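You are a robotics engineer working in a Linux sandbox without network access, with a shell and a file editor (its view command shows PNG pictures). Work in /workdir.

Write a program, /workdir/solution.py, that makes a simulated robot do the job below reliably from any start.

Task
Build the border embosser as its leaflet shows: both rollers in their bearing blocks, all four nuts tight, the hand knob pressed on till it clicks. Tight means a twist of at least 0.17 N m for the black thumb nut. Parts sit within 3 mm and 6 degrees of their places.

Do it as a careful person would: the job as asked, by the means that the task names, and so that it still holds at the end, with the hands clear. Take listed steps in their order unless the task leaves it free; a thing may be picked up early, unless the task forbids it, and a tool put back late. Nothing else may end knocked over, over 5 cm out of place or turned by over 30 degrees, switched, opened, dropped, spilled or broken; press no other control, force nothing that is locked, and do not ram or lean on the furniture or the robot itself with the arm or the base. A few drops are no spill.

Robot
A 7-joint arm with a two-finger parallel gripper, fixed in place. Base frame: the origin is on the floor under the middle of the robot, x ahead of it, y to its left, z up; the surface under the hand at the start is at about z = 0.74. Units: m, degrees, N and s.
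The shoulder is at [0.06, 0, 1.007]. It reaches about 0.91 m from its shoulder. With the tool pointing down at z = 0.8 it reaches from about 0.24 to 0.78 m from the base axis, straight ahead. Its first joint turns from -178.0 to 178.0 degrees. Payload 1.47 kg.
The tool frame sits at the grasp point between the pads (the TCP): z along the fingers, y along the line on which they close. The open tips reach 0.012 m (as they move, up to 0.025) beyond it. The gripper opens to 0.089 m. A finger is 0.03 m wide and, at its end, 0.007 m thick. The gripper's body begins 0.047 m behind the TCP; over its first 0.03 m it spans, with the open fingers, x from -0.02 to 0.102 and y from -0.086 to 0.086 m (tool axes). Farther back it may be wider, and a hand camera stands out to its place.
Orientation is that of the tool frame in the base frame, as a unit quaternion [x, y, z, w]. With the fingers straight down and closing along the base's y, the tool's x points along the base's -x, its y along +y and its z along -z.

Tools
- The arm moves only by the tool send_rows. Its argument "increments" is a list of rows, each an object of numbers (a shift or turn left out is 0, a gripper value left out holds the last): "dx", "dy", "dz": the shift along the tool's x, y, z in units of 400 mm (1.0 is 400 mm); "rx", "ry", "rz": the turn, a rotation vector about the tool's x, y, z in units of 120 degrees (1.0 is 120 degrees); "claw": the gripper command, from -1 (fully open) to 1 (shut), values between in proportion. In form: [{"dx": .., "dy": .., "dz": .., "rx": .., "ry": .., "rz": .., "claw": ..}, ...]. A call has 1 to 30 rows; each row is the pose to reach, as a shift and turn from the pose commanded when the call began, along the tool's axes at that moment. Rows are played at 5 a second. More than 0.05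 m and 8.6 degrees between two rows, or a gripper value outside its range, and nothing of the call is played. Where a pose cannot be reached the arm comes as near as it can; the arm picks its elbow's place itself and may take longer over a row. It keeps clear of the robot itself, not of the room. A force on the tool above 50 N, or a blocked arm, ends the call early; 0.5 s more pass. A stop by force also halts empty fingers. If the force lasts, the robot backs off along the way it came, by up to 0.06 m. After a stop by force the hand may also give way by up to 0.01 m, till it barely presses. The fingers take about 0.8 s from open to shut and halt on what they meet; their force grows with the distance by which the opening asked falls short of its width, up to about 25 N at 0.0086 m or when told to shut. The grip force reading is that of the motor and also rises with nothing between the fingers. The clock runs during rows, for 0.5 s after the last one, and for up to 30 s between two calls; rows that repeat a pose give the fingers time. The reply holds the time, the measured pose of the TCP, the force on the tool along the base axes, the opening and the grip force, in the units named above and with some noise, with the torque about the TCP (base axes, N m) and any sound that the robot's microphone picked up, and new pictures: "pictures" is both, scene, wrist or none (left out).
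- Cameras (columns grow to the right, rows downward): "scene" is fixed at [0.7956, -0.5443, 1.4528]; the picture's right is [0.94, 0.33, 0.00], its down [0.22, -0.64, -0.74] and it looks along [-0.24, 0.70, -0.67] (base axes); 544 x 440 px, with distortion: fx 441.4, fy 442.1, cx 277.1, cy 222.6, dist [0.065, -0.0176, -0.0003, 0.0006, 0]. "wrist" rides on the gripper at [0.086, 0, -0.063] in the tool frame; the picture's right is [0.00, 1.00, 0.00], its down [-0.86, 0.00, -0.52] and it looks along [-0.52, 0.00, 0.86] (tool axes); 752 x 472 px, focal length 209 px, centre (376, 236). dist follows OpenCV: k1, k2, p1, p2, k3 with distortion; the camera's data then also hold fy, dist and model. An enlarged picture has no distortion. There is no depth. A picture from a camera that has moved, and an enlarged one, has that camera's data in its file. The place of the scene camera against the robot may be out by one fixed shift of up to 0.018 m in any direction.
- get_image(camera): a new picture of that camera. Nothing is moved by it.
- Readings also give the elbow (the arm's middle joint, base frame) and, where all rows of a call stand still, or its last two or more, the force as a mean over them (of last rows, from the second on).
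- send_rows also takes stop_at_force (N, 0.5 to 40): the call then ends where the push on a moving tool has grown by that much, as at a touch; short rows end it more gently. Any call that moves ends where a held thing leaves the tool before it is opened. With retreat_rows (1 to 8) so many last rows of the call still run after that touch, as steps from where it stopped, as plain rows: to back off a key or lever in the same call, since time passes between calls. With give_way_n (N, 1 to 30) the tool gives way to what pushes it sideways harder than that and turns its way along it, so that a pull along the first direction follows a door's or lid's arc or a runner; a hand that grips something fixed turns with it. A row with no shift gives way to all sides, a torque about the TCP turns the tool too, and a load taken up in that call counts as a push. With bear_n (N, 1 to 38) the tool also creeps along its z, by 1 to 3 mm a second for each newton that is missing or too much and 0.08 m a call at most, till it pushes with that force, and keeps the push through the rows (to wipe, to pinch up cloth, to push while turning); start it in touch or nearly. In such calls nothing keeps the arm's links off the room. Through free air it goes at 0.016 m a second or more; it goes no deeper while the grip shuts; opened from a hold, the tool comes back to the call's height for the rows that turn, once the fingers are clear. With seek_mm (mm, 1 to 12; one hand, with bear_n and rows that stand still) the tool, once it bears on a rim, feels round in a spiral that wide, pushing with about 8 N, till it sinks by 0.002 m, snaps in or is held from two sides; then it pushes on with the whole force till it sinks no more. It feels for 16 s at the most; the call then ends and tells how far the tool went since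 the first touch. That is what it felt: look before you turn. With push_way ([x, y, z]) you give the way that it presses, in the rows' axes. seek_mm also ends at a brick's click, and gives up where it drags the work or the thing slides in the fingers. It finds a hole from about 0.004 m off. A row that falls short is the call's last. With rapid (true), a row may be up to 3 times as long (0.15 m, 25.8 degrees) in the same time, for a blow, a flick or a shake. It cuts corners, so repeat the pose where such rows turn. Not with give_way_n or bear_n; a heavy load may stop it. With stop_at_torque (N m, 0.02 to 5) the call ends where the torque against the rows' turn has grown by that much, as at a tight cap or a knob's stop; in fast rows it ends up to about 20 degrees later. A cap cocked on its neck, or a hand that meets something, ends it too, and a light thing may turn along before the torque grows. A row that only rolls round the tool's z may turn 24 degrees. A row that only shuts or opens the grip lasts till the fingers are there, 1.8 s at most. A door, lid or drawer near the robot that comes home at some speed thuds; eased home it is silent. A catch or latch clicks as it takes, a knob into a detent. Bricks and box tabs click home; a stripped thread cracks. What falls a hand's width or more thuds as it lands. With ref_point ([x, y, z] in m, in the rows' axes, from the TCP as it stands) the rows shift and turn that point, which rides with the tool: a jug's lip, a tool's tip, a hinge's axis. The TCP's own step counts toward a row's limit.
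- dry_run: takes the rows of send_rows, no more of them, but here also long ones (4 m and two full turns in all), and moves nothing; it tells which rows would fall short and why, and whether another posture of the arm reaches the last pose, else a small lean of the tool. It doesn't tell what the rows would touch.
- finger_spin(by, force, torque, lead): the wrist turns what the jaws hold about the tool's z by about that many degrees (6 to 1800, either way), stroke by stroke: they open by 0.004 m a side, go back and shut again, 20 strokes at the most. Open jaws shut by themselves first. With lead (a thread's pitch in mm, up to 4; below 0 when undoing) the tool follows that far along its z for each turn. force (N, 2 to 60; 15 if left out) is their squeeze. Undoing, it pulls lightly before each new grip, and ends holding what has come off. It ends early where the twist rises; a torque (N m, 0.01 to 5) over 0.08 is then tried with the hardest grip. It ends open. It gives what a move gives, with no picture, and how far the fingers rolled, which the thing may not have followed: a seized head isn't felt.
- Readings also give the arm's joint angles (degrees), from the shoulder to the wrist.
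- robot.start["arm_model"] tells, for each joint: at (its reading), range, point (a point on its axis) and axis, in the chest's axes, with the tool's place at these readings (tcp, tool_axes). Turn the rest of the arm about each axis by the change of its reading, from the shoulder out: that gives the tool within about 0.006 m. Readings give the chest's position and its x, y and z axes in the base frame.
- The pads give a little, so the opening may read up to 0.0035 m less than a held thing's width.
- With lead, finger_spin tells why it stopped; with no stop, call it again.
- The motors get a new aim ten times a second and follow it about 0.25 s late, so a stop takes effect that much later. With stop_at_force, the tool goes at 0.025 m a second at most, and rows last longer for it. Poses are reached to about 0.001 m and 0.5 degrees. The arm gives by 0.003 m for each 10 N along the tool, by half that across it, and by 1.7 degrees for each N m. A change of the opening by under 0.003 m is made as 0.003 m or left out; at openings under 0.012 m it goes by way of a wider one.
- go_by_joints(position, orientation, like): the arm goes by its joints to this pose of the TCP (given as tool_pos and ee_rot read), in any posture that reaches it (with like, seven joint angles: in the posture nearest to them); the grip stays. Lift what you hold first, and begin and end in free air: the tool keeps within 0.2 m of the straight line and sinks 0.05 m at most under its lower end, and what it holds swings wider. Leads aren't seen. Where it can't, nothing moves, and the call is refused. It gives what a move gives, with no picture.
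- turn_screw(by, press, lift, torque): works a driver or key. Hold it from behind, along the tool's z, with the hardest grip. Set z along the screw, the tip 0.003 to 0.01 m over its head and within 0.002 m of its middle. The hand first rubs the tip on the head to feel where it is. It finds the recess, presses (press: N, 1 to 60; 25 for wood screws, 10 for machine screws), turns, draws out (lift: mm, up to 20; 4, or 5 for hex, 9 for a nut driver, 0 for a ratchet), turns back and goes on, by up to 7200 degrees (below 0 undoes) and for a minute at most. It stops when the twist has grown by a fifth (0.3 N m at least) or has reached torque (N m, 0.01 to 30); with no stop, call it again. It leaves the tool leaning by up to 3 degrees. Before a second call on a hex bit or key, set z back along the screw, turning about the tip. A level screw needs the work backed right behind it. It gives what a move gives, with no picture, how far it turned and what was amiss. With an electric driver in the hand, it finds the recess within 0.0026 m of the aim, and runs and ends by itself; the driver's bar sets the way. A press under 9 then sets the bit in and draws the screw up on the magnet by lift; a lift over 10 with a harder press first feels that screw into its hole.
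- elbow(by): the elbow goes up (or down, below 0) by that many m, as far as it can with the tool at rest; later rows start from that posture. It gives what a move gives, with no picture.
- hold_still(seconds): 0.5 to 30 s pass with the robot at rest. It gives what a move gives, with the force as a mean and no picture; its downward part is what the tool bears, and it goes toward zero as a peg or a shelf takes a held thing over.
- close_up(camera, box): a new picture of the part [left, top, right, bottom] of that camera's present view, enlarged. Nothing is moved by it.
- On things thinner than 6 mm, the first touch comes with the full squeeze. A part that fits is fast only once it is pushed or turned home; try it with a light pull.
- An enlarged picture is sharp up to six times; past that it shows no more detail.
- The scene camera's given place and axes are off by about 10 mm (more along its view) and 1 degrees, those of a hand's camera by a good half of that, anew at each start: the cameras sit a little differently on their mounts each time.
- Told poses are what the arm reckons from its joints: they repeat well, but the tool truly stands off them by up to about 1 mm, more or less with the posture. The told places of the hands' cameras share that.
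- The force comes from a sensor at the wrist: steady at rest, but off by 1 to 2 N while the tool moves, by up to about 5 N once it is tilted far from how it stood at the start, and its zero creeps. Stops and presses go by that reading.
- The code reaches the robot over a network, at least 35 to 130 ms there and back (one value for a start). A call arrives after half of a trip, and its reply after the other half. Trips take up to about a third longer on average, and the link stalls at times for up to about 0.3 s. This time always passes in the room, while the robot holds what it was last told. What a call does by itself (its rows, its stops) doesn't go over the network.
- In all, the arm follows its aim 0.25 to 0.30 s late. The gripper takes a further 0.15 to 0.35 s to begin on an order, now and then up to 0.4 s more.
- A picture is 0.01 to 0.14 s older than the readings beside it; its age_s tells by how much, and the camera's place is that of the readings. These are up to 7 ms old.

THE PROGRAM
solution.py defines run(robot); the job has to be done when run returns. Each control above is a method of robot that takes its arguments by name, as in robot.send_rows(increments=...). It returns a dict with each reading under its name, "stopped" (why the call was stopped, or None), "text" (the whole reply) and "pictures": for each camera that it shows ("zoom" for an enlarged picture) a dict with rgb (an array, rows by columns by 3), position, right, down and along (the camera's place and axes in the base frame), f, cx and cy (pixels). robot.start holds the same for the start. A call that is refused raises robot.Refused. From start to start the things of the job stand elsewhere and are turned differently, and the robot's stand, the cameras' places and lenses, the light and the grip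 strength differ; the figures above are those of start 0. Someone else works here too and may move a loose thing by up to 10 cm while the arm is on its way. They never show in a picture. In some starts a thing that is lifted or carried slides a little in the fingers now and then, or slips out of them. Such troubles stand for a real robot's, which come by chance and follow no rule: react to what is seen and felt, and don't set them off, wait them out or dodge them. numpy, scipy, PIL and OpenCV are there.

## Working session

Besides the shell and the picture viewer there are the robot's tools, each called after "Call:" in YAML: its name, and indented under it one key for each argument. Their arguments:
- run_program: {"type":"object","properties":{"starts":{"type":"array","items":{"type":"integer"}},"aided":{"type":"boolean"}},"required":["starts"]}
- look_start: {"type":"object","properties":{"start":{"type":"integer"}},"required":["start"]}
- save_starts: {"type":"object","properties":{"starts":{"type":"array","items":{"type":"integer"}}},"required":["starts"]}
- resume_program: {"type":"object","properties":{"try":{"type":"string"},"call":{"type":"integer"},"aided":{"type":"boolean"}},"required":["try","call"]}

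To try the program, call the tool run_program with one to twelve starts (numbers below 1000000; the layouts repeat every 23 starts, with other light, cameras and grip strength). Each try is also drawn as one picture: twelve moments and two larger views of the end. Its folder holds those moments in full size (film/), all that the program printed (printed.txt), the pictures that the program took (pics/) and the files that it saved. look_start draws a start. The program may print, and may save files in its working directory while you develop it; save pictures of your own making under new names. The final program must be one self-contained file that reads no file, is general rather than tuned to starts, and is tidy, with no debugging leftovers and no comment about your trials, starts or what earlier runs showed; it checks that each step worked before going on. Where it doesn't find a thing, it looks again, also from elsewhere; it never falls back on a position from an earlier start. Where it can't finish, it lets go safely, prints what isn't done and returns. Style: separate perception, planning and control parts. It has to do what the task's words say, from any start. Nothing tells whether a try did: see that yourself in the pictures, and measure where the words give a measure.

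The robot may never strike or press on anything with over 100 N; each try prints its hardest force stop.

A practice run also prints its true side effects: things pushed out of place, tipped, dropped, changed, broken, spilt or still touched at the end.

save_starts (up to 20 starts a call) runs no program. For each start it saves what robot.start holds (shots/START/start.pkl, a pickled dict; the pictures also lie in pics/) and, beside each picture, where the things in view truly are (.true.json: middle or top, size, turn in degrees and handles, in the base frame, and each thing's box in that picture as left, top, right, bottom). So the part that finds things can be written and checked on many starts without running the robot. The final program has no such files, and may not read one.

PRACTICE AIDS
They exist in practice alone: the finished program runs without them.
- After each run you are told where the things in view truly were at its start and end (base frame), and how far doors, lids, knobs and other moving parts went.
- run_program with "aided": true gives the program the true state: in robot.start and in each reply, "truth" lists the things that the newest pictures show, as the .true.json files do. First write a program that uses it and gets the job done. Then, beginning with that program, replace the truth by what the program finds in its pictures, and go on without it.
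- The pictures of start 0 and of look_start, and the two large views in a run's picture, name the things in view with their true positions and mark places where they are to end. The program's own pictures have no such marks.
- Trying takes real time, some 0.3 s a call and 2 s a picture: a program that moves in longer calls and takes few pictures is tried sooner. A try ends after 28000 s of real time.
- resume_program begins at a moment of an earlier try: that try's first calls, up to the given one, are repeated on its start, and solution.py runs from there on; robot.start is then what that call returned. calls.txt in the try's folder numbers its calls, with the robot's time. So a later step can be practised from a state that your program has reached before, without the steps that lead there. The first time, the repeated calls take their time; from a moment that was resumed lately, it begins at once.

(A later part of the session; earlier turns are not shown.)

```bash
cd /workdir && cat src/76_fitter.py && cat src/90_job.py
```

```text
# ======================================================================================
# Control, part 4: picking, placing, screwing and pressing
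# ======================================================================================
class Fitter:
    TOUCH, PUSH = 4.0, 8.0
    NUT_TORQUE = 0.24

    def __init__(self, pilot, scout):
        self.pilot, self.scout, self.arm, self.kinematics = pilot, scout, pilot.arm, pilot.kinematics
        self.failed_picks = []  # the tool poses tried since a part was last taken

    @property
    def bench(self):
        return self.pilot.bench

    @property
    def clicked(self):
        """Whether the part that was taken last has clicked."""
        return 'snap' in self.arm.heard

    def plan(self, part, goal):
        return plan_transfer(self.kinematics, self.bench.obstacles(part), part, goal, self.failed_picks)

    def take(self, part, goal, transfer):
        """Picks the part up for the goal. Returns the transfer that was used in the end."""
        self.failed_picks.append(transfer.pick)
        transfer = self.hover_over(part, goal, transfer)
        grasp, stand_off = transfer.grasp, transfer.pick @ shift(-STAND_OFF * Z)
        self.arm.glide(stand_off, opening=transfer.opening)
        if not self.arm.probe(transfer.pick, self.TOUCH, 6 * MM):
            self.arm.glide(self.arm.pose @ shift(-MM * Z))
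            if gap(self.arm.pose, transfer.pick)[0] > 4 * MM:
                self.note_hindrance()
                self.arm.glide(stand_off)
                raise Setback(f'the fingers met something beside the {part.kind.name}')
        self.arm.set_fingers(0)
        if not -4 * MM < self.arm.opening - grasp.width < 2.5 * MM:
            self.bench.strike_off(part)
            self.arm.set_fingers(transfer.opening)
            self.arm.glide(stand_off)
            raise Setback(f'the fingers did not close on the {part.kind.name}', part.middle)
        self.bench.loose.remove(part)
        self.bench.hindrances.clear()
        self.pilot.held, self.arm.heard, self.failed_picks = Held(grasp, inv(grasp.tool)), '', []
        lift = 15 * MM * Z if part.way_out is None else self.bench.base[:3, :3] @ part.way_out
        self.arm.probe(shift(lift) @ self.arm.pose, 15, 5 * MM)
        self.pilot.check_grip()
        return transfer

    def note_hindrance(self):
        """Marks the places just beyond the fingertips as taken."""
        corner = np.array([15 * MM, self.arm.opening / 2 + 3.5 * MM, 0])
        tips = lattice(-corner, corner, 1) + (fingertip_reach(self.arm.opening) + 2 * MM) * Z
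        self.bench.hindrances.append(carry(self.arm.pose, tips))

    def hover_over(self, part, goal, transfer):
        """Brings the open hand close to the part, till a look from there agrees with the plan."""
        for _ in range(3):
            self.pilot.travel(transfer.pick @ shift(-STAND_OFF * Z), transfer.opening)
            seen = self.scout.look_again(part)
            if seen is None:
                self.bench.strike_off(part)
                raise Setback(f'the {part.kind.name} is not where it was', part.middle)
            distance, angle = part.kind.apart(seen.pose, part.pose)
            transfer.start, part.pose = seen.pose @ inv(part.pose) @ transfer.start, seen.pose
            transfer.opening = room_to_pick(self.bench.obstacles(part), transfer.grasp, transfer.pick)[0]
            if distance < 5 * MM and angle < 10 and transfer.opening and self.kinematics.reaches(transfer.pick):
                return transfer
            transfer = self.plan(part, goal)
            if transfer is None:
                break
        raise Setback(f'no good hold on the {part.kind.name}')

    def nudge(self, part):
        """Pushes or drags a hemmed-in part into the open, if there is a way."""
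        least_inside = min(self.bench.within_mat(part.middle), 0.03)
        nudge = plan_nudge(self.kinematics, self.bench.obstacles(part), part,
                           lambda place: self.bench.within_mat(place) >= least_inside)
        if nudge is None:
            return
        self.pilot.travel(nudge.start @ shift(-STAND_OFF * Z), 0)
        if self.arm.probe(nudge.start @ shift(-4 * MM * nudge.drags * Z), self.TOUCH):
            if nudge.drags:
                self.arm.probe(shift(-4 * MM * Z) @ nudge.start, self.TOUCH / 2, 0.7 * MM)
                self.arm.glide(shift(-MM * Z) @ self.arm.pose)
            self.arm.probe(shift(nudge.offset) @ self.arm.aim, self.PUSH)
            self.arm.glide(shift(3 * MM * (Z if nudge.drags else -unit(nudge.offset))) @ self.arm.pose)
        self.arm.glide(self.arm.pose @ shift(-STAND_OFF * Z))

    def insert(self, step, seat):
        """Brings the held part onto its guides and along them, as far as the hand can follow."""
        def tool_at(short):
            return self.bench.base @ shift(-short * step.way) @ seat @ inv(self.pilot.held.pose)

        def short():
            self.pilot.check_grip()
            return step.short_of_seat(inv(self.bench.base) @ self.pilot.load.pose)

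        def lookout():
            return self.bench.base @ shift(step.lead_in) @ seat @ inv(self.pilot.held.pose)

        def slide(to):
            """Sets off slowly, and so again after each touch, till the part is there or gets no farther."""
            before = np.inf
            while to + 2.5 * MM < short() < before - MM:
                before = short()
                if self.arm.probe(tool_at(max(to, min(before, step.entry) - 4 * MM)), self.TOUCH, 1.5 * MM):
                    self.arm.probe(tool_at(to - 0.7 * MM), self.TOUCH + 1, 8 * MM)

        for _ in range(4):
            if not self.kinematics.reaches(lookout()):
                raise Setback(f'the {step.kind.name} has shifted too far in the fingers')
            self.pilot.travel(lookout())
            self.scout.look_into_hand()
            if gap(self.arm.pose, lookout())[0] > 8 * MM:
                continue
            goal = Goal([], self.bench.base[:3, :3] @ step.way, step.fall + 3 * MM)
            end = goal.fall_from(self.bench.obstacles(), self.pilot.held.grasp, tool_at(0))[0]
            if end == np.inf or not self.kinematics.reaches(tool_at(end)):
                raise Setback(f'the {step.kind.name} sits badly in the fingers')
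            end = max(end, (THREAD_TRAVEL + 1.5) * MM) if step.kind is NUT else end
            self.arm.glide(lookout())
            self.arm.probe(tool_at(step.entry + 3 * MM), self.TOUCH, 8 * MM)
            if short() < step.entry + 5 * MM:
                self.arm.settle(tool_at(step.entry + 3 * MM))
                slide(end)
                if short() > end + 2.5 * MM:
                    self.feel_for_hole(goal.way)
                if short() < end + 2.5 * MM:
                    return
            self.arm.probe(shift(-goal.way * max(step.entry + 4 * MM - short(), 0)) @ self.arm.pose, 15, 5 * MM)
            self.pilot.check_grip()
        raise Setback(f'the {step.kind.name} would not go in')

    def feel_for_hole(self, way):
        self.arm.play([self.arm.aim] * 5, bear_n=self.PUSH, seek_mm=3, push_way=(self.arm.aim[:3, :3].T @ way).tolist())

    def press_till_click(self, step):
        """Presses the knob home. That slides its roller against the far block, so both are then drawn back."""
        way = self.bench.base[:3, :3] @ step.way
        for force in (self.TOUCH, self.TOUCH, self.PUSH, self.PUSH, 1.5 * self.PUSH, 2 * self.PUSH):
            if not self.clicked:
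                self.arm.probe(shift(1.5 * MM * way) @ self.arm.aim, force, MM)
                self.pilot.check_grip()
        if not self.clicked:
            self.arm.probe(shift(-way * (step.entry + 10 * MM)) @ self.arm.pose, self.PUSH, 4 * MM)
            raise Setback(f'the {step.kind.name} did not click')
        self.arm.settle(shift(-way * END_PLAY / 2 * MM) @ self.arm.pose, 0.7 * MM)

    def let_go(self, way):
        """Opens the fingers a little and draws them back against the way in which they came."""
        self.arm.set_fingers(self.pilot.held.grasp.opening(RELEASE_GAP))
        self.pilot.held = None
        self.arm.glide(shift(-way * 20 * MM) @ self.arm.pose)

    def rise_over_posts(self):
        lowest = self.arm.pose[2, 3] + extents(hand_body(self.arm.opening), self.arm.pose[2, :3])[0]
        height = self.bench.base[2, 3] + (POST_TOP + 35) * MM
        self.arm.glide(shift(0, 0, max(0.0, height - lowest)) @ self.arm.pose, 0.02)

    def tighten(self, step, short):
        """Screws down the nut that sits that far short of its seat, till the twist is reached.

        The fingertips sweep over the bridge's beam, so they stay just above it and follow the nut only in part.
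        """
        def tool_at(height):
            level = (BRIDGE_LEVEL + BRIDGE_HEIGHT + 1.4) * MM + height
            tips = carry(self.bench.base, np.r_[step.seat[:2, 3], level])
            facing = self.kinematics.bearing(shift(tips)) + 180
            return tool_pose(tips, facing, -self.bench.base[:3, 2]) @ shift(-fingertip_reach(width) * Z)

        width, follow = NUT.holds[0].width, 0.3
        self.pilot.travel(tool_at(25 * MM), width + 10 * MM)
        for _ in range(int(THREAD_TRAVEL / THREAD_PITCH) + 5):
            self.arm.glide(tool_at(follow * short), 8 * MM, width + 10 * MM)
            advance = np.clip(short, 0.1 * MM, THREAD_PITCH * MM)
            if self.arm.spin(360, self.NUT_TORQUE, follow * advance / MM) > 0.9 * self.NUT_TORQUE:
                return
            if self.arm.stopped:
                self.arm.set_fingers(width + 10 * MM)
                break
            short = max(0.0, short - advance)
        raise Setback('the thumb nut did not get tight', self.bench.seat_place(step))

    def lay_down(self, end):
        """Sets the held part down at that pose, or as near as the hand gets. Returns it as a loose part."""
        tool = end @ inv(self.pilot.held.pose)
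        fall = Goal([], -Z, 0.1).fall_from(self.bench.obstacles(), self.pilot.held.grasp, tool)[0]
        self.pilot.travel(shift(0, 0, min(fall, 0.1) + 12 * MM) @ tool)
        self.arm.probe(shift(0, 0, min(fall, 0.1) - MM) @ tool, self.TOUCH)
        self.pilot.check_grip()
        self.bench.loose.append(Part(self.pilot.held.kind, end, LIKELY))
        self.let_go(-Z)
        return self.bench.loose[-1]

    def lower_and_let_go(self):
        """The last resort: sets the held part down on whatever is beneath it."""
        drop = self.pilot.held.kind.bottom(self.pilot.load.pose) - self.bench.table_level
        self.arm.probe(shift(0, 0, -drop) @ self.arm.pose, self.TOUCH, 5 * MM)
        self.let_go(-Z)
# ======================================================================================
# The job
# ======================================================================================
class Job:
    TRIES = 10

    def __init__(self, robot):
        self.troubles = (Setback, robot.Refused, ValueError)
        self.pilot = Pilot(robot)
        self.scout = Scout(self.pilot)
        self.fitter = Fitter(self.pilot, self.scout)
        self.astray = None      # where to look for the part that the last setback was about
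        self.offered = None     # the last step whose part has been brought to its seat

    @property
    def bench(self):
        return self.pilot.bench

    def work(self):
        try:
            self.persist(self.scout.survey)
            for step in STEPS:
                if step not in self.bench.done:
                    self.persist(self.carry_out, step)
                if step is NUT_STEPS[-1]:
                    for nut in NUT_STEPS:
                        self.persist(self.fitter.tighten, nut, 0.0)
            print('The embosser is built: four nuts are tight and the knob has clicked.')
        except Exception as reason:
            left = [step.kind.name for step in STEPS if not self.bench or step not in self.bench.done]
            print(f'Not finished, because {reason}. Still to be mounted: {", ".join(left)}.')
        self.withdraw()

    def persist(self, action, *arguments):
        self.astray = None
        for _ in range(self.TRIES):
            try:
                return action(*arguments)
            except self.troubles as trouble:
                print(f'Setback: {trouble}.')
                self.astray, last = getattr(trouble, 'near', None), str(trouble)
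        raise GiveUp(last)

    def withdraw(self):
        """Leaves the hand empty and well above the work."""
        if self.pilot.held:
            try:
                self.persist(self.put_aside)
            except GiveUp:
                self.fitter.lower_and_let_go()
        self.pilot.rise()

    def carry_out(self, step):
        """One step of the leaflet, taken up wherever an earlier attempt at it has left off."""
        self.put_aside()
        short = None
        if self.offered is step:
            self.scout.go_over_seat(step)
            short = self.check_seat(step)
        if short is None:
            self.mount(step)
            short = self.check_seat(step)
        if short is None:
            raise Setback(f'the {step.kind.name} is not on its seat', self.bench.seat_place(step))
        if step.kind is NUT:
            self.fitter.tighten(step, short)
            short = self.check_seat(step)
            if short is None or short > SEAT_TOLERANCE:
                raise Setback('the thumb nut has not come down to the bridge', self.bench.seat_place(step))
        self.bench.done.append(step)

    def check_seat(self, step):
        """How far short of its seat the step's part sits, or None if it has to be mounted anew."""
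        self.fitter.rise_over_posts()
        seen = self.scout.look_at_seat(step)
        if seen is None:
            return None
        short = step.short_of_seat(inv(self.bench.base) @ seen.pose)
        if step.kind is KNOB:
            home = self.fitter.clicked and short < step.entry / 2
        else:
            home = short < SEAT_TOLERANCE + (THREAD_TRAVEL * MM if step.kind is NUT else 0)
        self.bench.loose = [part for part in self.bench.loose if not part.overlaps(seen)]
        if home:
            return max(short, 0.0)
        self.bench.loose.append(Part(step.kind, seen.pose, CERTAIN, -(step.entry - short + 4 * MM) * step.way))
        return None

    def mount(self, step):
        bench, fitter = self.bench, self.fitter
        self.scout.search(step.kind, bench.base[:3, 3] if self.astray is None else self.astray)
        parts = bench.loose_of(step.kind)
        if not parts:
            raise Setback(f'no {step.kind.name} is to be seen')
        parts = [part for part in parts if bench.in_the_way(part)] or parts
        base = bench.base
        goal = Goal([base @ step.seat @ E for E in step.kind.equivalents(15)], base[:3, :3] @ step.way, step.fall,
                    base[:3, :3] @ step.lead_in)
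        plans = self.plans(parts, goal) or self.plans([self.shift_over(parts[0], goal)], goal)
        if not plans:
            raise Setback(f'no single grasp takes the {step.kind.name} to its seat')
        transfer, part = min(plans, key=lambda plan: plan[0].cost)
        transfer = fitter.take(part, goal, transfer)
        self.offered = step
        fitter.insert(step, inv(base) @ transfer.end)
        if step.kind is KNOB:
            fitter.press_till_click(step)
        fitter.let_go(goal.way)

    def plans(self, parts, goal):
        return [(transfer, part) for part in parts if (transfer := self.fitter.plan(part, goal))]

    def shift_over(self, part, goal):
        """Lays a part that no single grasp takes to the goal in a handier way, and returns it."""
        kinematics, obstacles = self.pilot.kinematics, self.bench.obstacles(part)
        if can_be_lifted(kinematics, obstacles, part):
            for stopover in stopovers(kinematics, obstacles, part.kind, self.bench.resting_places(part), goal):
                if transfer := self.fitter.plan(part, stopover):
                    return self.fitter.lay_down(self.fitter.take(part, stopover, transfer).end)
        self.fitter.nudge(part)
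        self.bench.loose.remove(part)
        self.bench.hindrances.clear()
        raise Setback(f'the {part.kind.name} could not be taken as it lay', part.middle)

    def put_aside(self):
        """Lays down what the hand may hold, turning it as little as can be."""
        if not self.pilot.held:
            return
        load, grip = self.pilot.load, self.pilot.held.pose
        options = [T @ E for poses in self.bench.resting_places(load) for T in poses for E in load.kind.equivalents(30)]
        if not options:
            raise GiveUp('there is no free spot on the mat')
        self.fitter.lay_down(min(options, key=lambda T: self.pilot.kinematics.strain(T @ inv(grip))))


def run(robot):
    Job(robot).work()
```

```bash
cd /workdir && cat src/74_scout.py src/38_strays.py src/40_bench.py
```

```text
# ======================================================================================
# Control, part 3: going to look
# ======================================================================================
class Scout:
    KINDS = list(dict.fromkeys(step.kind for step in STEPS))
    DEPTH_ERRORS = np.arange(-30, 31, 15) * MM  # by so much things may seem nearer till the camera is calibrated

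    def __init__(self, pilot):
        self.pilot, self.arm, self.eyes, self.kinematics = pilot, pilot.arm, pilot.eyes, pilot.kinematics
        self.rng = np.random.default_rng(0)

    @property
    def bench(self):
        return self.pilot.bench

    def survey(self):
        """Finds the base, the leaflet and all loose parts, and learns how the camera sits on the hand."""
        bench = self.pilot.bench = Bench(self.find_base())
        leaflet_views = self.look_at_leaflet()
        bench.leaflet = find_leaflet(leaflet_views, bench.table_level)
        tiles = [view for x in (-0.36, -0.12, 0.12, 0.36) for view in self.look_along_mat(x)]
        self.calibrate(tiles)
        for view in leaflet_views + tiles:
            self.eyes.mounting.correct(view)
        bench.leaflet = find_leaflet(leaflet_views, bench.table_level)
        bench.take_stock([part for kind in self.KINDS for part in self.spot(tiles, kind, range(kind.usual_rests))])
        bench.mat = find_mat(tiles, bench.base[:3, 3], bench.mat_level, bench.bodies())
        if bench.mat is not None:
            bench.fixed = find_rests(tiles, bench.mat, bench.mat_level + REST_HEIGHT * MM, bench.bodies())
        for kind in self.KINDS:
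            self.search(kind, bench.base[:3, 3])

    def find_base(self):
        level, start = TABLE_ABOUT + MAT_THICKNESS * MM, self.arm.pose
        high = shift(0, 0, max(0.0, level + 0.36 - start[2, 3])) @ start
        for swivel in (0, 30, 60, -30, -60):
            self.arm.glide(turn(Z, swivel) @ high, 0.04)
            view = self.eyes.wide()
            guesses = [T for rise in self.DEPTH_ERRORS[::2]
                       for _, T in propose(view, BASE, [0], level + rise, within_reach, 2, 4 * MM)]
            if guesses:
                base = best_fit([view], BASE, guesses, (), 8 * MM, (15 * MM, (2, 2, 5)))
                if base.belief > LIKELY:
                    return shift(*base.pose[:2, 3], level + PLATE_THICKNESS * MM) @ turn(Z, heading(base.pose[:3, 0]))
        raise GiveUp('the base of the embosser is nowhere to be seen')

    def look_at_leaflet(self):
        """Two wide pictures, side by side, of what stands behind the base."""
        around = shift(self.bench.base[:3, 3]) @ turn(Z, self.kinematics.bearing(self.bench.base))
        first, second = (viewpoint(self.eyes.mounting.told, carry(around, (-0.06, s * 0.06, 0.46)),
                                   heading(-around[:3, 0]), 45) for s in SIDES)
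        self.arm.go_by_joints(first, self.kinematics.solve(first))
        views = [self.eyes.wide()]
        self.pilot.travel(second)
        return views + [self.eyes.wide()]

    def look_along_mat(self, x):
        base = self.bench.base
        if not self.pilot.go_to_see(carry(base, (x, -0.15, 0.36)), heading(-base[:3, 1])):
            return []
        return [self.eyes.close(carry(base, [(x, -0.29, 0), (x, 0.25, 0)]), 0)]

    def calibrate(self, tiles):
        """Looks at the base from four sides and feels how high it is."""
        bench, mounting = self.bench, self.eyes.mounting
        views = [view for view in tiles if view.inside(view.project(carry(bench.base, BASE.shape.corners))).all()]
        for roll, slant in ((105, 12), (35, 31), (-35, 12), (-105, 31)):
            facing = self.kinematics.bearing(bench.base) + 180 + roll
            eye = carry(bench.base, (0, -0.01, 0.04)) + carry(turn(Z, facing) @ turn(Y, 4 - slant), 0.25 * Z)
            self.pilot.travel(viewpoint(mounting.told, eye, facing, 31 - slant))
            views.append(self.eyes.close(carry(bench.base, BASE.shape.corners), 14))
        fits = [max((self.base_in(view, 0.06, 8, rise) for rise in self.DEPTH_ERRORS), key=lambda fit: fit.support)
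                for view in views]
        self.fit_mounting(views, fits, bench.base[2, 3], np.inf)
        fits = [self.base_in(mounting.correct(view), 0.01, 0) for view in views]
        self.fit_mounting(views, fits, self.feel_post() - POST_TOP * MM, 4 * MM)

    def fit_mounting(self, views, fits, height, within):
        """Fits the camera's mounting to those views that show the base well and within that far of where it stands."""
        sightings = [(view, fit) for view, fit in zip(views, fits)
                     if fit.support > LIKELY and gap(fit.pose, self.bench.base)[0] < within]
        if len(sightings) < 4:
            raise Setback('too few looks at the base agree')
        self.bench.base = self.eyes.mounting.calibrate(*zip(*sightings), height)

    def base_in(self, view, within, swivel, rise=0.0, others=()):
        """The base's fit in the view, about that much higher than it was, so far aside and turned by up to swivel."""
        built = self.bench.built
        T = scan(view, built, shift(rise * Z) @ self.bench.base, within, swivel)
        for reach in (5 * MM, 1.5 * MM):
            fit = fit_shape([view], built, T, reach, others, (15 * MM, (1.5, 1.5, 5)))
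            T = fit.pose
        return fit

    def feel_post(self):
        """The height of a post's top, from a light touch with the shut fingers."""
        top = carry(self.bench.base, np.array([-POST_X, -POST_Y, POST_TOP]) * MM)
        touch = tool_pose(top, self.kinematics.bearing(shift(top)) + 180) @ shift(0, 3.5 * MM, -fingertip_reach(0))
        self.pilot.travel(shift_mm(0, 0, 20) @ touch, 0)
        if self.arm.probe(shift_mm(0, 0, -20) @ touch, 2, 2 * MM):
            raise Setback('the fingers missed the post')
        self.arm.glide(shift_mm(0, 0, 2) @ self.arm.pose)
        self.arm.probe(shift_mm(0, 0, -8) @ self.arm.pose, 1.5, 0.7 * MM)
        return self.arm.pose[2, 3] - fingertip_reach(0)

    def spot(self, views, kind, rests):
        """The parts of the kind that may show in the views, on the mat or the table."""
        bench = self.bench
        others = [part.body for part in bench.assembly]
        return find_parts(views, kind, bench.wanted(kind), rests, bench.mat_level - MM, bench.on_table, others)

    def search(self, kind, near):
        """Looks for missing parts of the kind, however they lie: first around near, then farther and farther off."""
        bench = self.bench
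        first = np.r_[near[:2], bench.mat_level]
        places = carry(bench.base, lattice((-0.48, -0.2, 0), (0.48, 0.16, 0), 0.24))
        places[:, 2] = bench.mat_level
        for place in [first, *sorted(places, key=lambda place: np.linalg.norm(place - first))]:
            if not bench.lacks(kind):
                return
            eyes = place + carry(turn(Z, heading(place)), [(-0.03, s * 0.08, 0.27) for s in SIDES])
            views = self.look_from(eyes, place + lattice((-0.15, -0.15, 0), (0.15, 0.15, 0), 1))
            found = self.spot(views, kind, range(len(kind.rests)))
            if np.linalg.norm(place - bench.base[:3, 3]) < 0.15:
                found += self.search_assembly(kind)
            bench.take_stock(found)

    def search_assembly(self, kind):
        """The parts of the kind that may lie on the base or lean against it, as seen from four sides."""
        base = self.bench.base
        eyes = carry(base, [(0.1, -0.14, 0.25), (0.1, 0.1, 0.25), (-0.1, 0.1, 0.25), (-0.1, -0.14, 0.25)])
        views = self.look_from(eyes, carry(base, lattice((-0.1, -0.09, 0), (0.1, 0.06, 0.1), 1)))
        return find_strays(views, kind, self.bench.assembly, self.rng) if views else []

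    def look_from(self, eyes, points):
        """Enlarged pictures of the points, from those of the eyes that the camera gets near."""
        return [self.eyes.close(points, 0) for eye in eyes if self.pilot.go_to_see(eye)]

    def look_again(self, part):
        """The part as a close picture from here shows it, or None if it is not there any more."""
        view = self.eyes.close(carry(part.pose, part.kind.shape.corners), 22)
        others = self.bench.bodies(without=part)
        seen = best_fit([view], part.kind, [part.pose], others, slack=(3 * MM, 6))
        if seen.belief < CERTAIN:
            seen = max(seen, examine([view], part.kind, part.pose, view.eye, others), key=lambda p: p.belief)
        seen = likeliest_turn([view], seen, others)
        seen.pose = part.kind.nearest(part.kind.levelled(seen.pose), part.pose)
        return seen if seen.belief > LIKELY else None

    def look_at_base(self, close_view, in_front):
        """Brings the base's pose up to date, with a wide look if it has been moved. Returns its picture."""
        bench = self.bench
        view = self.eyes.close(carry(bench.base, BASE.shape.corners))
        level = shift(bench.base[:3, 3]) @ turn(Z, heading(bench.base[:3, 0]))
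        fit = fit_shape([view, close_view], bench.built, level, 3 * MM, in_front, ((4 * MM, 4 * MM, MM), (0.3, 0.3, 3)))
        if fit.support < LIKELY + 0.05:
            view = self.eyes.close(carry(bench.base, lattice((-0.2, -0.2, 0), (0.2, 0.16, 0), 1)))
            fit = max(fit, self.base_in(view, 0.12, 40, others=in_front), key=lambda fit: fit.support)
        if fit.support < LIKELY - 0.05:
            raise Setback('the base is not where it was')
        bench.base = fit.pose
        return view

    def look_into_hand(self):
        """Brings the poses of the held part and of the base up to date, from the same pictures."""
        load, tool = self.pilot.load, self.arm.pose
        view = self.eyes.close(carry(load.pose, load.kind.shape.corners), 20)
        seen = best_fit([view], load.kind, [load.pose], (), 3 * MM, (2.5 * MM, 3))
        if seen.belief < CERTAIN:
            slides = [shift(tool[:3, :3] @ (x * MM, 0, z * MM)) @ turn(tool[:3, 1], angle, load.middle) @ load.pose
                      for x, z, angle in itertools.product((-5, 0, 5), (0, 5), (-10, 0, 10))]
            seen = max(seen, best_fit([view], load.kind, slides, (), 4 * MM, (5 * MM, 8)), key=lambda p: p.belief)
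        if seen.belief > DOUBTFUL + 0.1:
            self.pilot.held.pose = inv(tool) @ load.kind.nearest(seen.pose, load.pose)
        self.look_at_base(view, [self.pilot.load.body])

    def go_over_seat(self, step):
        """Takes the camera to where it has the step's seat in plain view."""
        place = self.bench.seat_place(step)
        aside = self.bench.base[:3, :3] @ (0.06 * np.sign(step.seat[0, 3]), -0.05, 0)
        if not self.pilot.go_to_see(np.r_[place[:2], self.bench.base[2, 3] + 0.27] + aside):
            raise Setback('the camera cannot get over the base')

    def look_at_seat(self, step):
        """The step's part as it sits on its seat or on the way there, or None if it does not show there."""
        corners = carry(step.seat, step.kind.shape.corners)
        view = self.eyes.close(carry(self.bench.base, np.vstack([corners, corners - 15 * MM * step.way])), 20)
        views = [view, self.look_at_base(view, [(step.kind.shape, self.bench.base @ step.seat)])]
        base, others = self.bench.base, self.bench.bodies()
        slack = (np.where(step.way != 0, 3 * MM, 0.8 * MM), 2)
        seen = best_fit(views, step.kind, [base @ step.seat], others, 2.5 * MM, slack)
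        if seen.belief < CERTAIN:
            starts = [base @ shift(-back * step.way) @ step.seat for back in np.arange(4 * MM, step.entry + MM, 4 * MM)]
            seen = max(seen, best_fit(views, step.kind, starts, others, 2.5 * MM, slack), key=lambda p: p.belief)
        return seen if seen.belief > LIKELY - 0.1 else None
# ======================================================================================
# Perception, part 5: finding a part that has fallen onto the assembly and may lie in any way
# ======================================================================================
def room_at(points, bodies):
    """The signed distance from each of the points to the nearest of the bodies."""
    return np.min([shape.distance(carry(inv(T), points)) for shape, T in bodies], axis=0)


class PaintVolume:
    """For the cells of a grid around the assembly, how far the views agree that something in a paint fills them."""
    LOW, HIGH, CELL = np.array([[-150, -135, -12], [150, 105, 138], [3, 3, 3]]) * MM

    def __init__(self, views, paint, assembly):
        self.base, bodies = assembly[0].pose, [part.body for part in assembly]
        self.size = np.round((self.HIGH - self.LOW) / self.CELL).astype(int) + 1
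        places = carry(self.base, self.LOW + np.argwhere(np.ones(self.size)) * self.CELL)
        some = np.flatnonzero(chart_paint(views, paint, places)[1])
        shows, painted = chart_paint(views, paint, places[some], bodies)
        room = room_at(places[some], bodies)
        self.votes = np.full(len(places), -1.0)
        self.votes[some] = np.where(room > -MM, np.maximum((3 * painted - 2 * shows) / (shows + 1), -1), -1)
        self.likely_places = places[some[(self.votes[some] > 0.2) & (room < 25 * MM)]]

    def fill(self, points, poses):
        """The mean vote at the points, for each of a stack of poses."""
        poses = inv(self.base) @ poses
        cells = (points @ poses[:, :3, :3].swapaxes(1, 2) + poses[:, None, :3, 3] - self.LOW) / self.CELL
        return self.votes[np.ravel_multi_index(cells.round().astype(int).T, self.size, 'clip')].mean(0)


@functools.lru_cache(maxsize=None)
def sketchbook(shape):
    """Directions all round, and for each a sketch (points about the shape's middle, tangents) of equal length."""
    directions = [d for d in itertools.product(range(-3, 4), repeat=3) if np.abs(d).max() == 3]
    sketches = [np.array(sketch(shape, d)) for d in directions]
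    sketches = np.array([s[:, np.linspace(0, s.shape[1] - 1, 60).astype(int)] for s in sketches])
    return unit(np.array(directions)), sketches - [[shape.centre], [np.zeros(3)]]


def outline_scores(chart, shape, poses):
    """How well the shape's contour meets the chart's edges, for each of a stack of poses of its middle."""
    directions, sketches = sketchbook(shape)
    turns, middles = poses[:, :3, :3], poses[:, None, :3, 3]
    facing = ((chart.view.eye - middles) @ turns @ directions.T)[:, 0].argmax(1)
    points, tangents = sketches[facing].swapaxes(0, 1) @ turns.swapaxes(1, 2)
    return chart.nearness(points + middles, tangents).mean(1)


def find_strays(views, kind, assembly, rng):
    """The parts of the kind that may lie on the assembly. Random poses are drawn, thinned out and bettered in turn."""
    def merits(poses):
        return volume.fill(core, poses) / 2 + np.mean([outline_scores(chart, shape, poses) for chart in charts], axis=0)

    def stack(turns, places):
        poses = np.tile(np.eye(4), (len(places), 1, 1))
        poses[:, :3, :3], poses[:, :3, 3] = turns.as_matrix(), places
        return poses

    shape, others = kind.shape, [part.body for part in assembly]
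    volume = PaintVolume(views, kind.paint, assembly)
    if not len(volume.likely_places):
        return []
    core = rng.uniform(shape.low, shape.high, (4000, 3))
    depth = -np.min([solid.distance(core) for solid in shape.solids if solid.painted], axis=0)
    core = core[(depth > 0.7 * MM) & shape.contains(core)][:40] - shape.centre
    poses = stack(Rotation.from_quat(rng.normal(size=(100000, 4))), rng.choice(volume.likely_places, 100000))
    poses = poses[np.argsort(-volume.fill(core, poses))[:10000]]
    for tolerance, count, rounds in ((6 * MM, 1000, 12), (4 * MM, 300, 30), (2.5 * MM, 100, 40)):
        charts = [EdgeChart(view, view.pixel_size(volume.base[:3, 3] + 0.04 * Z), tolerance) for view in views]
        poses = poses[np.argsort(-merits(poses))[:count]]
        merit = merits(poses)
        for _ in range(rounds):
            shifts, turns = rng.normal(0, tolerance * rng.uniform(0.15, 1, (count, 1)), (2, count, 3))
            trials = poses @ stack(Rotation.from_rotvec(2 * turns / shape.radius), shifts)
            gains = np.maximum(merits(trials) - merit, 0)
            poses[gains > 0], merit = trials[gains > 0], merit + gains
    guesses = leading(kind, list(zip(merit, poses @ shift(-shape.centre))), 5)
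    parts = without_overlaps([best_fit(views, kind, [T], others, slack=(8 * MM, 20)) for _, T in guesses])
    parts = [examine(views, kind, part.pose, views[0].eye, others) for part in parts if part.belief > DOUBTFUL]
    return [part for part in parts if room_at(part.points, others).min() < 3 * MM
            and room_at(carry(part.pose, core + shape.centre), others).min() > -1.5 * MM]
# ======================================================================================
# Perception, part 6: what is known of the bench
# ======================================================================================
class Bench:
    def __init__(self, base):
        self.base = base
        self.mat, self.leaflet = None, None
        self.fixed = np.zeros((0, 3))   # points on things that stay where they are
        self.hindrances = []            # arrays of points where the fingers seem to have met something unseen
        self.loose = []                 # parts that lie about
        self.missed = []                # parts that were not there when the hand came for them
        self.done = []                  # steps whose parts sit on the base

    @property
    def mat_level(self):
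        return self.base[2, 3] - PLATE_THICKNESS * MM

    @property
    def table_level(self):
        return self.mat_level - MAT_THICKNESS * MM

    @property
    def assembly(self):
        return [Part(BASE, self.base)] + [Part(step.kind, self.base @ step.seat) for step in self.done]

    @property
    def built(self):
        """The base with all that is mounted on it, as one shape in the base's frame."""
        return Group([(BASE.shape, np.eye(4))] + [(step.kind.shape, step.seat) for step in self.done], 0.35)

    def seat_place(self, step):
        return step.kind.middle(self.base @ step.seat)

    def bodies(self, without=None):
        return [part.body for part in self.assembly + self.loose if part is not without]

    def loose_of(self, kind):
        return [part for part in self.loose if part.kind is kind]

    def wanted(self, kind):
        return sum(step.kind is kind for step in STEPS if step not in self.done)

    def lacks(self, kind):
        return sum(part.belief >= LIKELY for part in self.loose_of(kind)) < self.wanted(kind)

    def strike_off(self, part):
        self.loose.remove(part)
        self.missed.append(part)

    def within_mat(self, point):
        """How far inside the mat's edge the point is."""
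        return np.inf if self.mat is None else cv2.pointPolygonTest(self.mat, tuple(map(float, point[:2])), True)

    def off_mat(self, part):
        lies_low = part.kind.bottom(part.pose) < self.mat_level - 3.5 * MM
        return self.within_mat(part.middle) < (10 * MM if lies_low else -22 * MM)

    def obstacles(self, without=None):
        """All there is to hit, but for that part; beside the mat, its floor is the table."""
        points = [part.points for part in self.assembly + self.loose if part is not without]
        points += [self.fixed, *self.hindrances]
        if self.leaflet is not None:
            right, top, _ = LEAFLET.high + 4 * MM
            points.append(carry(self.leaflet, lattice((-right, 0, 3 * MM), (right, top, 3 * MM), 10 * MM)))
        return Obstacles(np.vstack(points), self.table_level if without and self.off_mat(without) else self.mat_level)

    def on_table(self, places):
        """Which places are in reach, and neither under the base, behind the leaflet nor before the table's edge."""
        free = within_reach(places) & ~self.over_base(places)
        if self.leaflet is not None:
            x, _, z = carry(inv(self.leaflet), places).T
            free &= (z > 3 * MM) | (np.abs(x) > LEAFLET.high[0])
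        if self.mat is not None:
            free &= places[:, :2] @ self.base[:2, 1] > (self.mat @ self.base[:2, 1]).min() - 0.05
        return free

    def over_base(self, places):
        local = carry(inv(self.base), places)[:, :2]
        return ((local > BASE.shape.low[:2]) & (local < BASE.shape.high[:2])).all(1)

    def in_the_way(self, part):
        return part.way_out is not None or self.over_base(part.points).any()

    def take_stock(self, found):
        """Merges newly found parts into the known ones. Of two that overlap, the likelier stays."""
        found = [part for part in found if part.belief > LIKELY]
        for part in found:
            part.belief *= 0.85 ** sum(part.kind is old.kind and part.overlaps(old) for old in self.missed)
        kept = [old for old in self.loose if not any(new.kind is old.kind and new.overlaps(old) for new in found)]
        self.loose = []
        for part in without_overlaps(kept + found):
            if len(self.loose_of(part.kind)) < self.wanted(part.kind):
                self.loose.append(part)

    def resting_places(self, part):
        """Poses in which the part can be laid down: a list for each of a few handy spots and each way up."""
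        kind, points = part.kind, self.obstacles(part).points
        places = carry(self.base, lattice((-0.36, -0.2, 0), (0.36, 0.04, 0), 0.015))
        places[:, 2] = self.mat_level
        room = KDTree(points[:, :2]).query(places[:, :2])[0]
        merit = np.minimum(room, 0.07) - 0.1 * np.abs(np.hypot(*places[:, :2].T) - 0.55)
        spots, options = [], []
        for k in np.argsort(-merit):
            spot = places[k]
            if room[k] < 0.025 or self.within_mat(spot) < 0.045 or any(np.linalg.norm(spot - s) < 0.1 for s in spots):
                continue
            near = points[np.linalg.norm(points - spot, axis=1) < 0.15]
            here = [[T for T in kind.restings(up, spot) if (kind.shape.distance(carry(inv(T), near)) > 0.012).all()]
                    for up in kind.rests]
            if all(here):
                spots.append(spot)
                options += here
            if len(spots) == 3:
                break
        return options
```

```bash
cd /workdir && cat src/50_kinematics.py src/55_planning.py src/57_grasping.py src/58_nudging.py
```

```text
# ======================================================================================
# Planning, part 1: what the arm can reach
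# ======================================================================================
TOOL_DOWN = pose(np.diag([-1.0, 1.0, -1.0]))


def within_reach(places):
    """Which places on the table are not plainly too far off."""
    return np.hypot(*places[:, :2].T) < 1.0


def tool_pose(position, facing, approach=-Z):
    """The tool pointing along approach, with its camera looking towards the heading facing."""
    return shift(position) @ swing(-Z, approach) @ turn(Z, facing) @ TOOL_DOWN


def facing_of(T):
    """The heading that tool_pose takes for this pose (or for each of a stack of poses)."""
    x, z = T[..., :3, 0], T[..., :3, 2]
    return heading(-x - z * x[..., 2:] / (1.000001 - z[..., 2:]))


def straight(start, end, most_shift, most_turn):
    """Evenly spaced poses after start, up to end."""
    distance, angle = gap(start, end)
    count = int(max(1, np.ceil(distance / most_shift), np.ceil(angle / most_turn)))
    return [start @ twist(untwist(inv(start) @ end) * k / count) for k in range(1, count + 1)]


def viewpoint(mount, eye, facing, lean):
    """The tool pose that has the camera at eye. lean tips the fingers towards the camera's side."""
    T = turn(Z, facing) @ turn(Y, lean) @ TOOL_DOWN
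    return shift(eye - (T @ mount)[:3, 3]) @ T


class Kinematics:
    ROLL_LIMIT, LEAN_LIMIT = 140.0, 72.0

    def __init__(self, start):
        model, chest = start['arm_model'], np.array(start['chest position'])
        self.home, self.limits = np.array(model['at']), np.array(model['range'])
        self.points, self.axes = np.array(model['point']) + chest, unit(np.array(model['axis']))
        self.tool = pose(Rotation.from_matrix(np.array(model['tool_axes']).T).as_matrix(), model['tcp'] + chest)
        self.shoulder, elbow, wrist = self.points[[1, 3, 5]]
        self.span = np.linalg.norm(elbow - self.shoulder) + np.linalg.norm(wrist - elbow)
        in_tool = carry(inv(self.tool), wrist)
        self.wrist_back, self.wrist_aside = -in_tool[2], np.hypot(*in_tool[:2])

    def bearing(self, T):
        return heading(T[..., :3, 3] - self.shoulder)

    def roll(self, T):
        """About the angle of the last joint for this pose, with the elbow up."""
        return wrap(self.bearing(T) - facing_of(T) - 180)

    def spare_reach(self, T):
        """How much farther the arm could stretch at this pose."""
        x, y, z = np.einsum('...ji,...j->i...', T[..., :3, :3], self.shoulder - T[..., :3, 3])
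        return self.span - np.hypot(np.hypot(x, y) - self.wrist_aside, z + self.wrist_back)

    def strain(self, T):
        """How awkward the pose (or each of a stack of poses) is for the arm; inf where it is out of reach."""
        lean = np.degrees(np.arccos(np.clip(-T[..., 2, 2], -1, 1)))
        roll, spare = np.abs(self.roll(T)), self.spare_reach(T)
        strain = 0.5 * lean + 0.04 * roll + 0.3 * np.maximum(roll - 105, 0) + 0.4 * np.maximum(45 - spare / MM, 0)
        return np.where((lean < self.LEAN_LIMIT) & (roll < self.ROLL_LIMIT) & (spare > 8 * MM), strain, np.inf)

    def forward(self, joints):
        """The tool's pose, and the Jacobian of its shift and turn in the base frame."""
        turns = Rotation.from_rotvec(self.axes * (joints - self.home)[:, None], degrees=True).as_matrix()
        T, points, axes = np.eye(4), [], []
        for R, point, axis in zip(turns, self.points, self.axes):
            points.append(carry(T, point))
            axes.append(T[:3, :3] @ axis)
            T = T @ pose(R, point - R @ point)
        T = T @ self.tool
        return T, np.c_[np.cross(axes, T[:3, 3] - np.array(points)), axes].T

    def solve(self, T):
        """Joint angles for the pose with the elbow up, or None."""
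        joints = np.array([self.bearing(T), 20, 0, 100, 0, 70, self.roll(T)])
        ease = np.array([1, 1, 0.3, 1, 1, 1, 1])
        for _ in range(40):
            now, jacobian = self.forward(joints)
            miss = np.r_[T[:3, 3] - now[:3, 3], Rotation.from_matrix(T[:3, :3] @ now[:3, :3].T).as_rotvec()]
            if np.abs(miss).max() < 2e-4:
                return joints
            damped = (jacobian * ease) @ jacobian.T + 1e-5 * np.eye(6)
            step = np.degrees(ease * (jacobian.T @ np.linalg.solve(damped, miss)))
            joints = joints + step * min(1, 20 / np.abs(step).max())
        return None

    def reaches(self, T):
        joints = self.solve(T) if np.isfinite(self.strain(T)) else None
        return (joints is not None and (joints > self.limits[:, 0] + 10).all()
                and (joints < self.limits[:, 1] - 10).all() and joints[5] > 8)

    def crossing(self, start, end, most_shift, most_turn):
        """Poses from start to end, eased at both, that roll the wrist through its middle and not past its stops."""
        def between(k):
            position = start[:3, 3] * (1 - k) + end[:3, 3] * k
            roll = self.roll(start) * (1 - k) + self.roll(end) * k
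            approach = start[:3, 2] * (1 - k) + end[:3, 2] * k
            return tool_pose(position, self.bearing(shift(position)) - roll - 180, approach)

        for count in itertools.count(1):
            k = np.arange(count + 1) / count
            path = [between(s) for s in 0.5 * k + 0.5 * k * k * (3 - 2 * k)]
            steps = np.array([gap(a, b) for a, b in zip(path, path[1:])])
            if steps[:, 0].max() < most_shift and steps[:, 1].max() < most_turn:
                return path[1:]
# ======================================================================================
# Planning, part 2: keeping clear
# ======================================================================================
TALLEST_PART = 55 * MM  # a loose part may have been moved, so longer ways pass above any of them


@functools.lru_cache(maxsize=256)
def hand_body(opening, shut=None):
    """The hand as boxes (n x 2 x 3) in the tool frame; with shut, all that it sweeps on closing that far."""
    wide, narrow = (np.array([(s.low, s.high) for s in finger_solids(width) + PALM_SOLIDS + CAMERA_SOLIDS])
                    for width in (opening, opening if shut is None else shut))
    return np.stack([np.minimum(wide, narrow)[:, 0], np.maximum(wide, narrow)[:, 1]], axis=1)


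@functools.lru_cache(maxsize=256)
def hand_balls(opening):
    """Middles and radii of balls that lie within the hand and nearly fill it."""
    balls = [(middle, radius) for low, high in hand_body(opening) for radius in [min(high - low) / 2]
             for middle in lattice(low + radius, high - 0.999 * radius, 2.2 * radius)]
    return tuple(map(np.array, zip(*balls)))


def extents(body, direction):
    """How far the boxes reach against and along a direction."""
    ends = body * direction
    return ends.min(1).sum(1).min(), ends.max(1).sum(1).max()


@dataclass
class Obstacles:
    """Points on all that the hand has to miss, over a level floor."""
    points: np.ndarray
    floor: float = -np.inf

    def tree(self):
        return KDTree(self.points)

    def plainly_hit(self, opening, tools):
        """A quick test for a stack of tool poses: at which of them the hand is sure to be in something."""
        middles, radii = hand_balls(opening)
        middles = middles @ tools[:, :3, :3].swapaxes(1, 2) + tools[:, None, :3, 3]
        return (self.tree.query(middles, distance_upper_bound=radii.max())[0] < radii).any(1)

    def shortfall(self, body, T, margin, way=-Z):
        """How far before T the body, coming along way, would get within margin of something (0 or less: it doesn't)."""
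        lowest = T[2, 3] + extents(body, T[2, :3])[0]
        under_floor = self.floor + max(min(margin, MM), margin - 2 * MM) - lowest
        points, ray = carry(inv(T), self.points[self.points[:, 2] > lowest - 0.03 - margin]), T[:3, :3].T @ way
        for across in swing(Z, ray)[:3, :2].T:
            low, high = extents(body, across)
            points = points[np.abs(points @ across - (low + high) / 2) < (high - low) / 2 + 2 * margin]
        ray = np.where(np.abs(ray) < 1e-9, 1e-9, ray)
        a, b = (body[:, 0] - margin - points[:, None]) / ray, (body[:, 1] + margin - points[:, None]) / ray
        first, last = np.maximum(a, b).min(2), np.minimum(a, b).max(2)
        return max(first[first > last].max(initial=-0.03), under_floor / max(-way[2], 0.01))


def plan_route(kinematics, obstacles, body, start, end):
    """Poses from start to end, a row apart: up, over all that is in the way, and down."""
    across = [start] + kinematics.crossing(start, end, 0.04, 7.5)
    heights = np.array([T[2, 3] + obstacles.shortfall(body, T, 0.018) for T in across])
    if np.linalg.norm((end - start)[:2, 3]) > 0.04:
        heights = np.maximum(heights, [obstacles.floor + TALLEST_PART - extents(body, T[2, :3])[0] for T in across])
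    heights[[0, -1]] = np.maximum(heights[[0, -1]], [start[2, 3], end[2, 3]])
    heights = np.maximum(heights, np.maximum(np.r_[heights[1:], 0], np.r_[0, heights[:-1]]))
    heights = np.maximum(heights, min(start[2, 3], end[2, 3]))
    rows_apart = np.abs(np.subtract.outer(*[np.arange(len(across))] * 2))
    heights = (heights - 0.022 * rows_apart).max(1)
    across = [shift(0, 0, height - T[2, 3]) @ T for height, T in zip(heights, across)]
    rise = straight(start, across[0], 0.025, 7.5) if across[0][2, 3] > start[2, 3] + MM else []
    return rise + across[1:] + straight(across[-1], end, 0.025, 7.5) + [end]


def plan_vantage(kinematics, obstacles, mount, eye, facing=None):
    """A free pose in reach that has the camera looking down from as near to eye as can be, or None."""
    outward = carry(turn(Z, kinematics.bearing(shift(eye))), X)
    facings = [heading(-outward)] if facing is None else [facing, heading(-outward)]
    for pull, rise, facing in sorted(itertools.product(np.arange(-0.12, 0.31, 0.03), (0, 0.05, 0.1), facings),
                                     key=lambda option: abs(option[0]) + 1.5 * option[1]):
        T = viewpoint(mount, eye - pull * outward + rise * Z, facing, 25)
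        if kinematics.reaches(T) and obstacles.shortfall(hand_body(FULL_OPENING), T, 0.025) <= 0:
            return T
    return None
# ======================================================================================
# Planning, part 3: how to take a part so that it can also be put where it belongs
# ======================================================================================
STAND_OFF = 40 * MM
PAD_SPOTS = [(0, 8, 0), (0, 5, 4), (0, 3, 10), (-8, 8, 6), (8, 8, 6), (-8, 5, 10), (8, 5, 10),
             (-11, 8, 14), (11, 8, 14), (-11, 3, 20), (11, 3, 20)]  # mm off the pad's middle, mm from its tip, cost
CLEARANCES = [(6, 3, 0), (4, 1.5, 12), (3, 0.3, 30)]                # mm beside the part, mm to other things, cost
RELEASE_GAP, LAY_FALL = 3.5 * MM, 18 * MM


@dataclass(eq=False)
class Grasp:
    """The tool's pose in the frame of a part that it holds."""
    kind: Kind
    tool: np.ndarray
    width: float
    cost: float

    def opening(self, gap):
        return min(self.width + 2 * gap, FULL_OPENING)

    def fingertips(self):
        corner = np.array([15 * MM, self.width / 2 + 7.5 * MM, 0])
        return carry(self.tool, lattice(-corner, corner, 1) + fingertip_reach(self.width) * Z)

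    def clears_part(self):
        body = hand_body(self.opening(6 * MM), self.width + 3 * MM)
        return Obstacles(self.kind.shape.skin).shortfall(body, self.tool, 1.2 * MM, self.tool[:3, 2]) <= 0


@functools.lru_cache(maxsize=None)
def grasps_of(kind):
    grasps = []
    for hold, side, lean in itertools.product(kind.holds, SIDES, range(-180, 180, 10)):
        y, z = side * hold.across, carry(turn(hold.across, lean), -X if hold.across @ Z else -Z)
        at_hold = pose(np.array([np.cross(y, z), y, z]).T, hold.point)
        grasps += [Grasp(kind, at_hold @ shift(-aside * MM, 0, depth * MM - fingertip_reach(hold.width)),
                         hold.width, hold.cost + cost) for aside, depth, cost in PAD_SPOTS]
    return grasps


@dataclass
class Goal:
    """Poses that would all do for a part, the way in which it comes to them, and how far short it may be let go."""
    poses: list
    way: np.ndarray
    fall: float
    lead_in: np.ndarray = field(default_factory=lambda: 30 * MM * Z)  # from the goal to where the part arrives first

    def fall_from(self, obstacles, grasp, tool):
        """How far short of the tool pose the hand has to let go, and what that costs; inf where it is too far."""
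        body = hand_body(grasp.opening(RELEASE_GAP), grasp.width)
        for margin, cost in ((3 * MM, 0), (1.5 * MM, 15)):
            fall = max(0.0, obstacles.shortfall(body, tool, margin, self.way))
            if fall <= self.fall:
                return fall, cost + 0.6 * fall / MM
        return np.inf, np.inf


@dataclass
class Transfer:
    """A way to move a part from where it lies (start) to a goal (end), with one grasp."""
    grasp: Grasp
    start: np.ndarray
    opening: float
    end: np.ndarray
    cost: float

    @property
    def pick(self):
        return self.start @ self.grasp.tool


def room_to_pick(obstacles, grasp, tool):
    """The opening with which the hand gets to the tool pose, and what that costs; inf where it does not."""
    for gap, margin, cost in CLEARANCES:
        body = hand_body(grasp.opening(gap * MM), grasp.width)
        if (obstacles.shortfall(body, tool, margin * MM, tool[:3, 2]) <= 0
                and obstacles.shortfall(body, tool @ shift(-STAND_OFF * Z), margin * MM) <= 0):
            return grasp.opening(gap * MM), cost
    return None, np.inf


def lowest_fingertip(grasps, poses):
    """How low the fingertips come, for each grasp (rows) of a part at each of the poses (columns)."""
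    tips = np.array([grasp.fingertips for grasp in grasps])
    return (tips @ poses[:, 2, :3].T).min(1) + poses[:, 2, 3]


def plan_transfer(kinematics, obstacles, part, goal, failed=(), limit=np.inf):
    """The easiest transfer of the part to the goal at a cost under limit, or None. It shuns picks that have failed."""
    def cheapest(poses, strains, grasp, budget, room):
        best = (None, None, np.inf)
        for k in np.argsort(strains):
            if strains[k] >= min(budget, best[2]):
                break
            detail, cost = room(obstacles, grasp, poses[k] @ grasp.tool)
            if strains[k] + cost < best[2] and kinematics.reaches(poses[k] @ grasp.tool):
                best = (poses[k], detail, strains[k] + cost)
        return best

    grasps = grasps_of(part.kind)
    tools, costs = np.array([g.tool for g in grasps])[:, None], np.array([g.cost for g in grasps])
    starts, ends = part.pose @ np.array(part.kind.equivalents(15)), np.array(goal.poses)
    at_start, at_end = (np.maximum(kinematics.strain(poses @ tools), kinematics.strain(shift(beyond) @ poses @ tools))
                        for poses, beyond in ((starts, STAND_OFF * Z), (ends, goal.lead_in)))
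    at_start[lowest_fingertip(grasps, starts) < obstacles.floor] = np.inf
    at_end[lowest_fingertip(grasps, ends) < obstacles.floor - goal.fall] = np.inf
    for tool in failed:
        unlike = np.abs(starts @ tools - tool)
        at_start += 40 * ((unlike[..., :3, :3].max((2, 3)) < 0.25) & (unlike[..., 3].max(2) < 10 * MM))
    least = costs + at_start.min(1) + at_end.min(1)
    best = None
    for k in np.argsort(least):
        grasp = grasps[k]
        if least[k] >= limit:
            break
        if not grasp.clears_part:
            continue
        at_start[k, obstacles.plainly_hit(grasp.opening(CLEARANCES[-1][0] * MM), starts @ grasp.tool)] = np.inf
        start, opening, pick = cheapest(starts, at_start[k], grasp, limit - grasp.cost - at_end[k].min(), room_to_pick)
        if start is None:
            continue
        end, _, place = cheapest(ends, at_end[k], grasp, limit - grasp.cost - pick, goal.fall_from)
        if grasp.cost + pick + place < limit:
            best = Transfer(grasp, start, opening, end, grasp.cost + pick + place)
            limit = best.cost - 1
    return best


def can_be_lifted(kinematics, obstacles, part, limit=np.inf):
    goal = Goal([shift(STAND_OFF * Z) @ part.pose], -Z, 0)
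    return plan_transfer(kinematics, obstacles, part, goal, limit=limit) is not None


def stopovers(kinematics, obstacles, kind, places, goal):
    """Yields goals on the places (lists of poses): first those from which one grasp gets to the goal, then any."""
    def leading_on(poses):
        onward = [transfer for T in poses if (transfer := plan_transfer(kinematics, obstacles, Part(kind, T), goal))]
        return [transfer.start for transfer in onward if transfer.cost < min(other.cost for other in onward) + 20]

    for poses in filter(None, itertools.chain(map(leading_on, places), places)):
        yield Goal([T @ E for T in poses for E in kind.equivalents(30)], -Z, LAY_FALL)
# ======================================================================================
# Planning, part 4: getting a hemmed-in part into the open with the shut fingers
# ======================================================================================
@dataclass
class Nudge:
    """The tool goes to start, which is on the part's top if it drags it and else behind it, and shifts by offset."""
    start: np.ndarray
    offset: np.ndarray
    drags: bool


def pushing_poses(part, way, floor):
    """Tool poses that have the shut fingertips just behind the part."""
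    tips = np.r_[part.middle[:2], max(floor, part.kind.bottom(part.pose)) + 3 * MM]
    outward = carry(turn(Z, heading(tips)), X)
    for lean, roll in itertools.product((0, 0.5), (90, -90, 0, 180)):
        T = tool_pose(tips + 8 * MM * lean * Z, heading(way) + roll, lean * outward - Z) @ shift(-fingertip_reach(0) * Z)
        yield shift(-way * Obstacles(part.points).shortfall(hand_body(0), T, 2 * MM, way)) @ T


def dragging_poses(kinematics, part):
    """Tool poses that have the shut fingertips, or else a corner of them, on the part's top; the easiest first."""
    points = part.points
    top = points[points[:, 2] > points[:, 2].max() - 1.5 * MM].mean(0)
    leans = [-Z] + [carry(turn(Z, yaw) @ turn(Y, lean), -Z) for lean in (15, 30, 45) for yaw in range(0, 360, 45)]
    spots = np.array([(x * MM, y * MM, fingertip_reach(0)) for x in (-13, 0, 13) for y in (-5, 0, 5)])
    options = []
    for approach, facing in itertools.product(leans, range(0, 360, 20)):
        T = tool_pose(top, facing, approach)
        heights = spots @ T[2, :3]
        options += [(kinematics.strain(T) + np.hypot(*spot[:2]) / MM, T @ shift(-spot))
                    for spot in spots[heights < heights.min() + MM]]
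    return [shift(0, 0, Obstacles(points).shortfall(hand_body(0), T, 0)) @ T
            for cost, T in sorted(options, key=lambda option: option[0]) if cost < np.inf]


def plan_nudge(kinematics, obstacles, part, allowed):
    """The shortest nudge that takes the part to an allowed place where it is easily lifted, or None."""
    def room(offset):
        return part.kind.shape.distance(carry(inv(part.pose), obstacles.points - offset)).min()

    def settled(offset):
        while room(offset - 2 * MM * Z) > least_room and bottom + offset[2] > obstacles.floor + 2 * MM:
            offset = offset - 2 * MM * Z
        return Part(part.kind, shift(offset) @ part.pose)

    def clear(T):
        return obstacles.shortfall(hand_body(0), T, MM, T[:3, 2]) <= 0

    def works(start, stages):
        return (all(clear(shift(offset) @ start) for offset in stages[::-1])
                and kinematics.reaches(start) and kinematics.reaches(shift(stages[-1]) @ start))

    least_room, bottom = min(room(0), 2 * MM) - MM, part.kind.bottom(part.pose)
    on_top = list(filter(clear, dragging_poses(kinematics, part)))
    for distance, angle in itertools.product((10 * MM, 20 * MM, 45 * MM, 90 * MM), range(0, 360, 30)):
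        way = carry(turn(Z, angle), X)
        stages = lattice([0], [distance], 5 * MM) * way
        if not allowed(part.middle + stages[-1]) or min(map(room, stages)) < least_room:
            continue
        options = [(T, False) for T in pushing_poses(part, way, obstacles.floor)] + [(T, True) for T in on_top]
        nudge = next((Nudge(T, stages[-1], drags) for T, drags in options if works(T, stages)), None)
        if nudge and can_be_lifted(kinematics, obstacles, settled(nudge.offset), 60):
            return nudge
    return None
```

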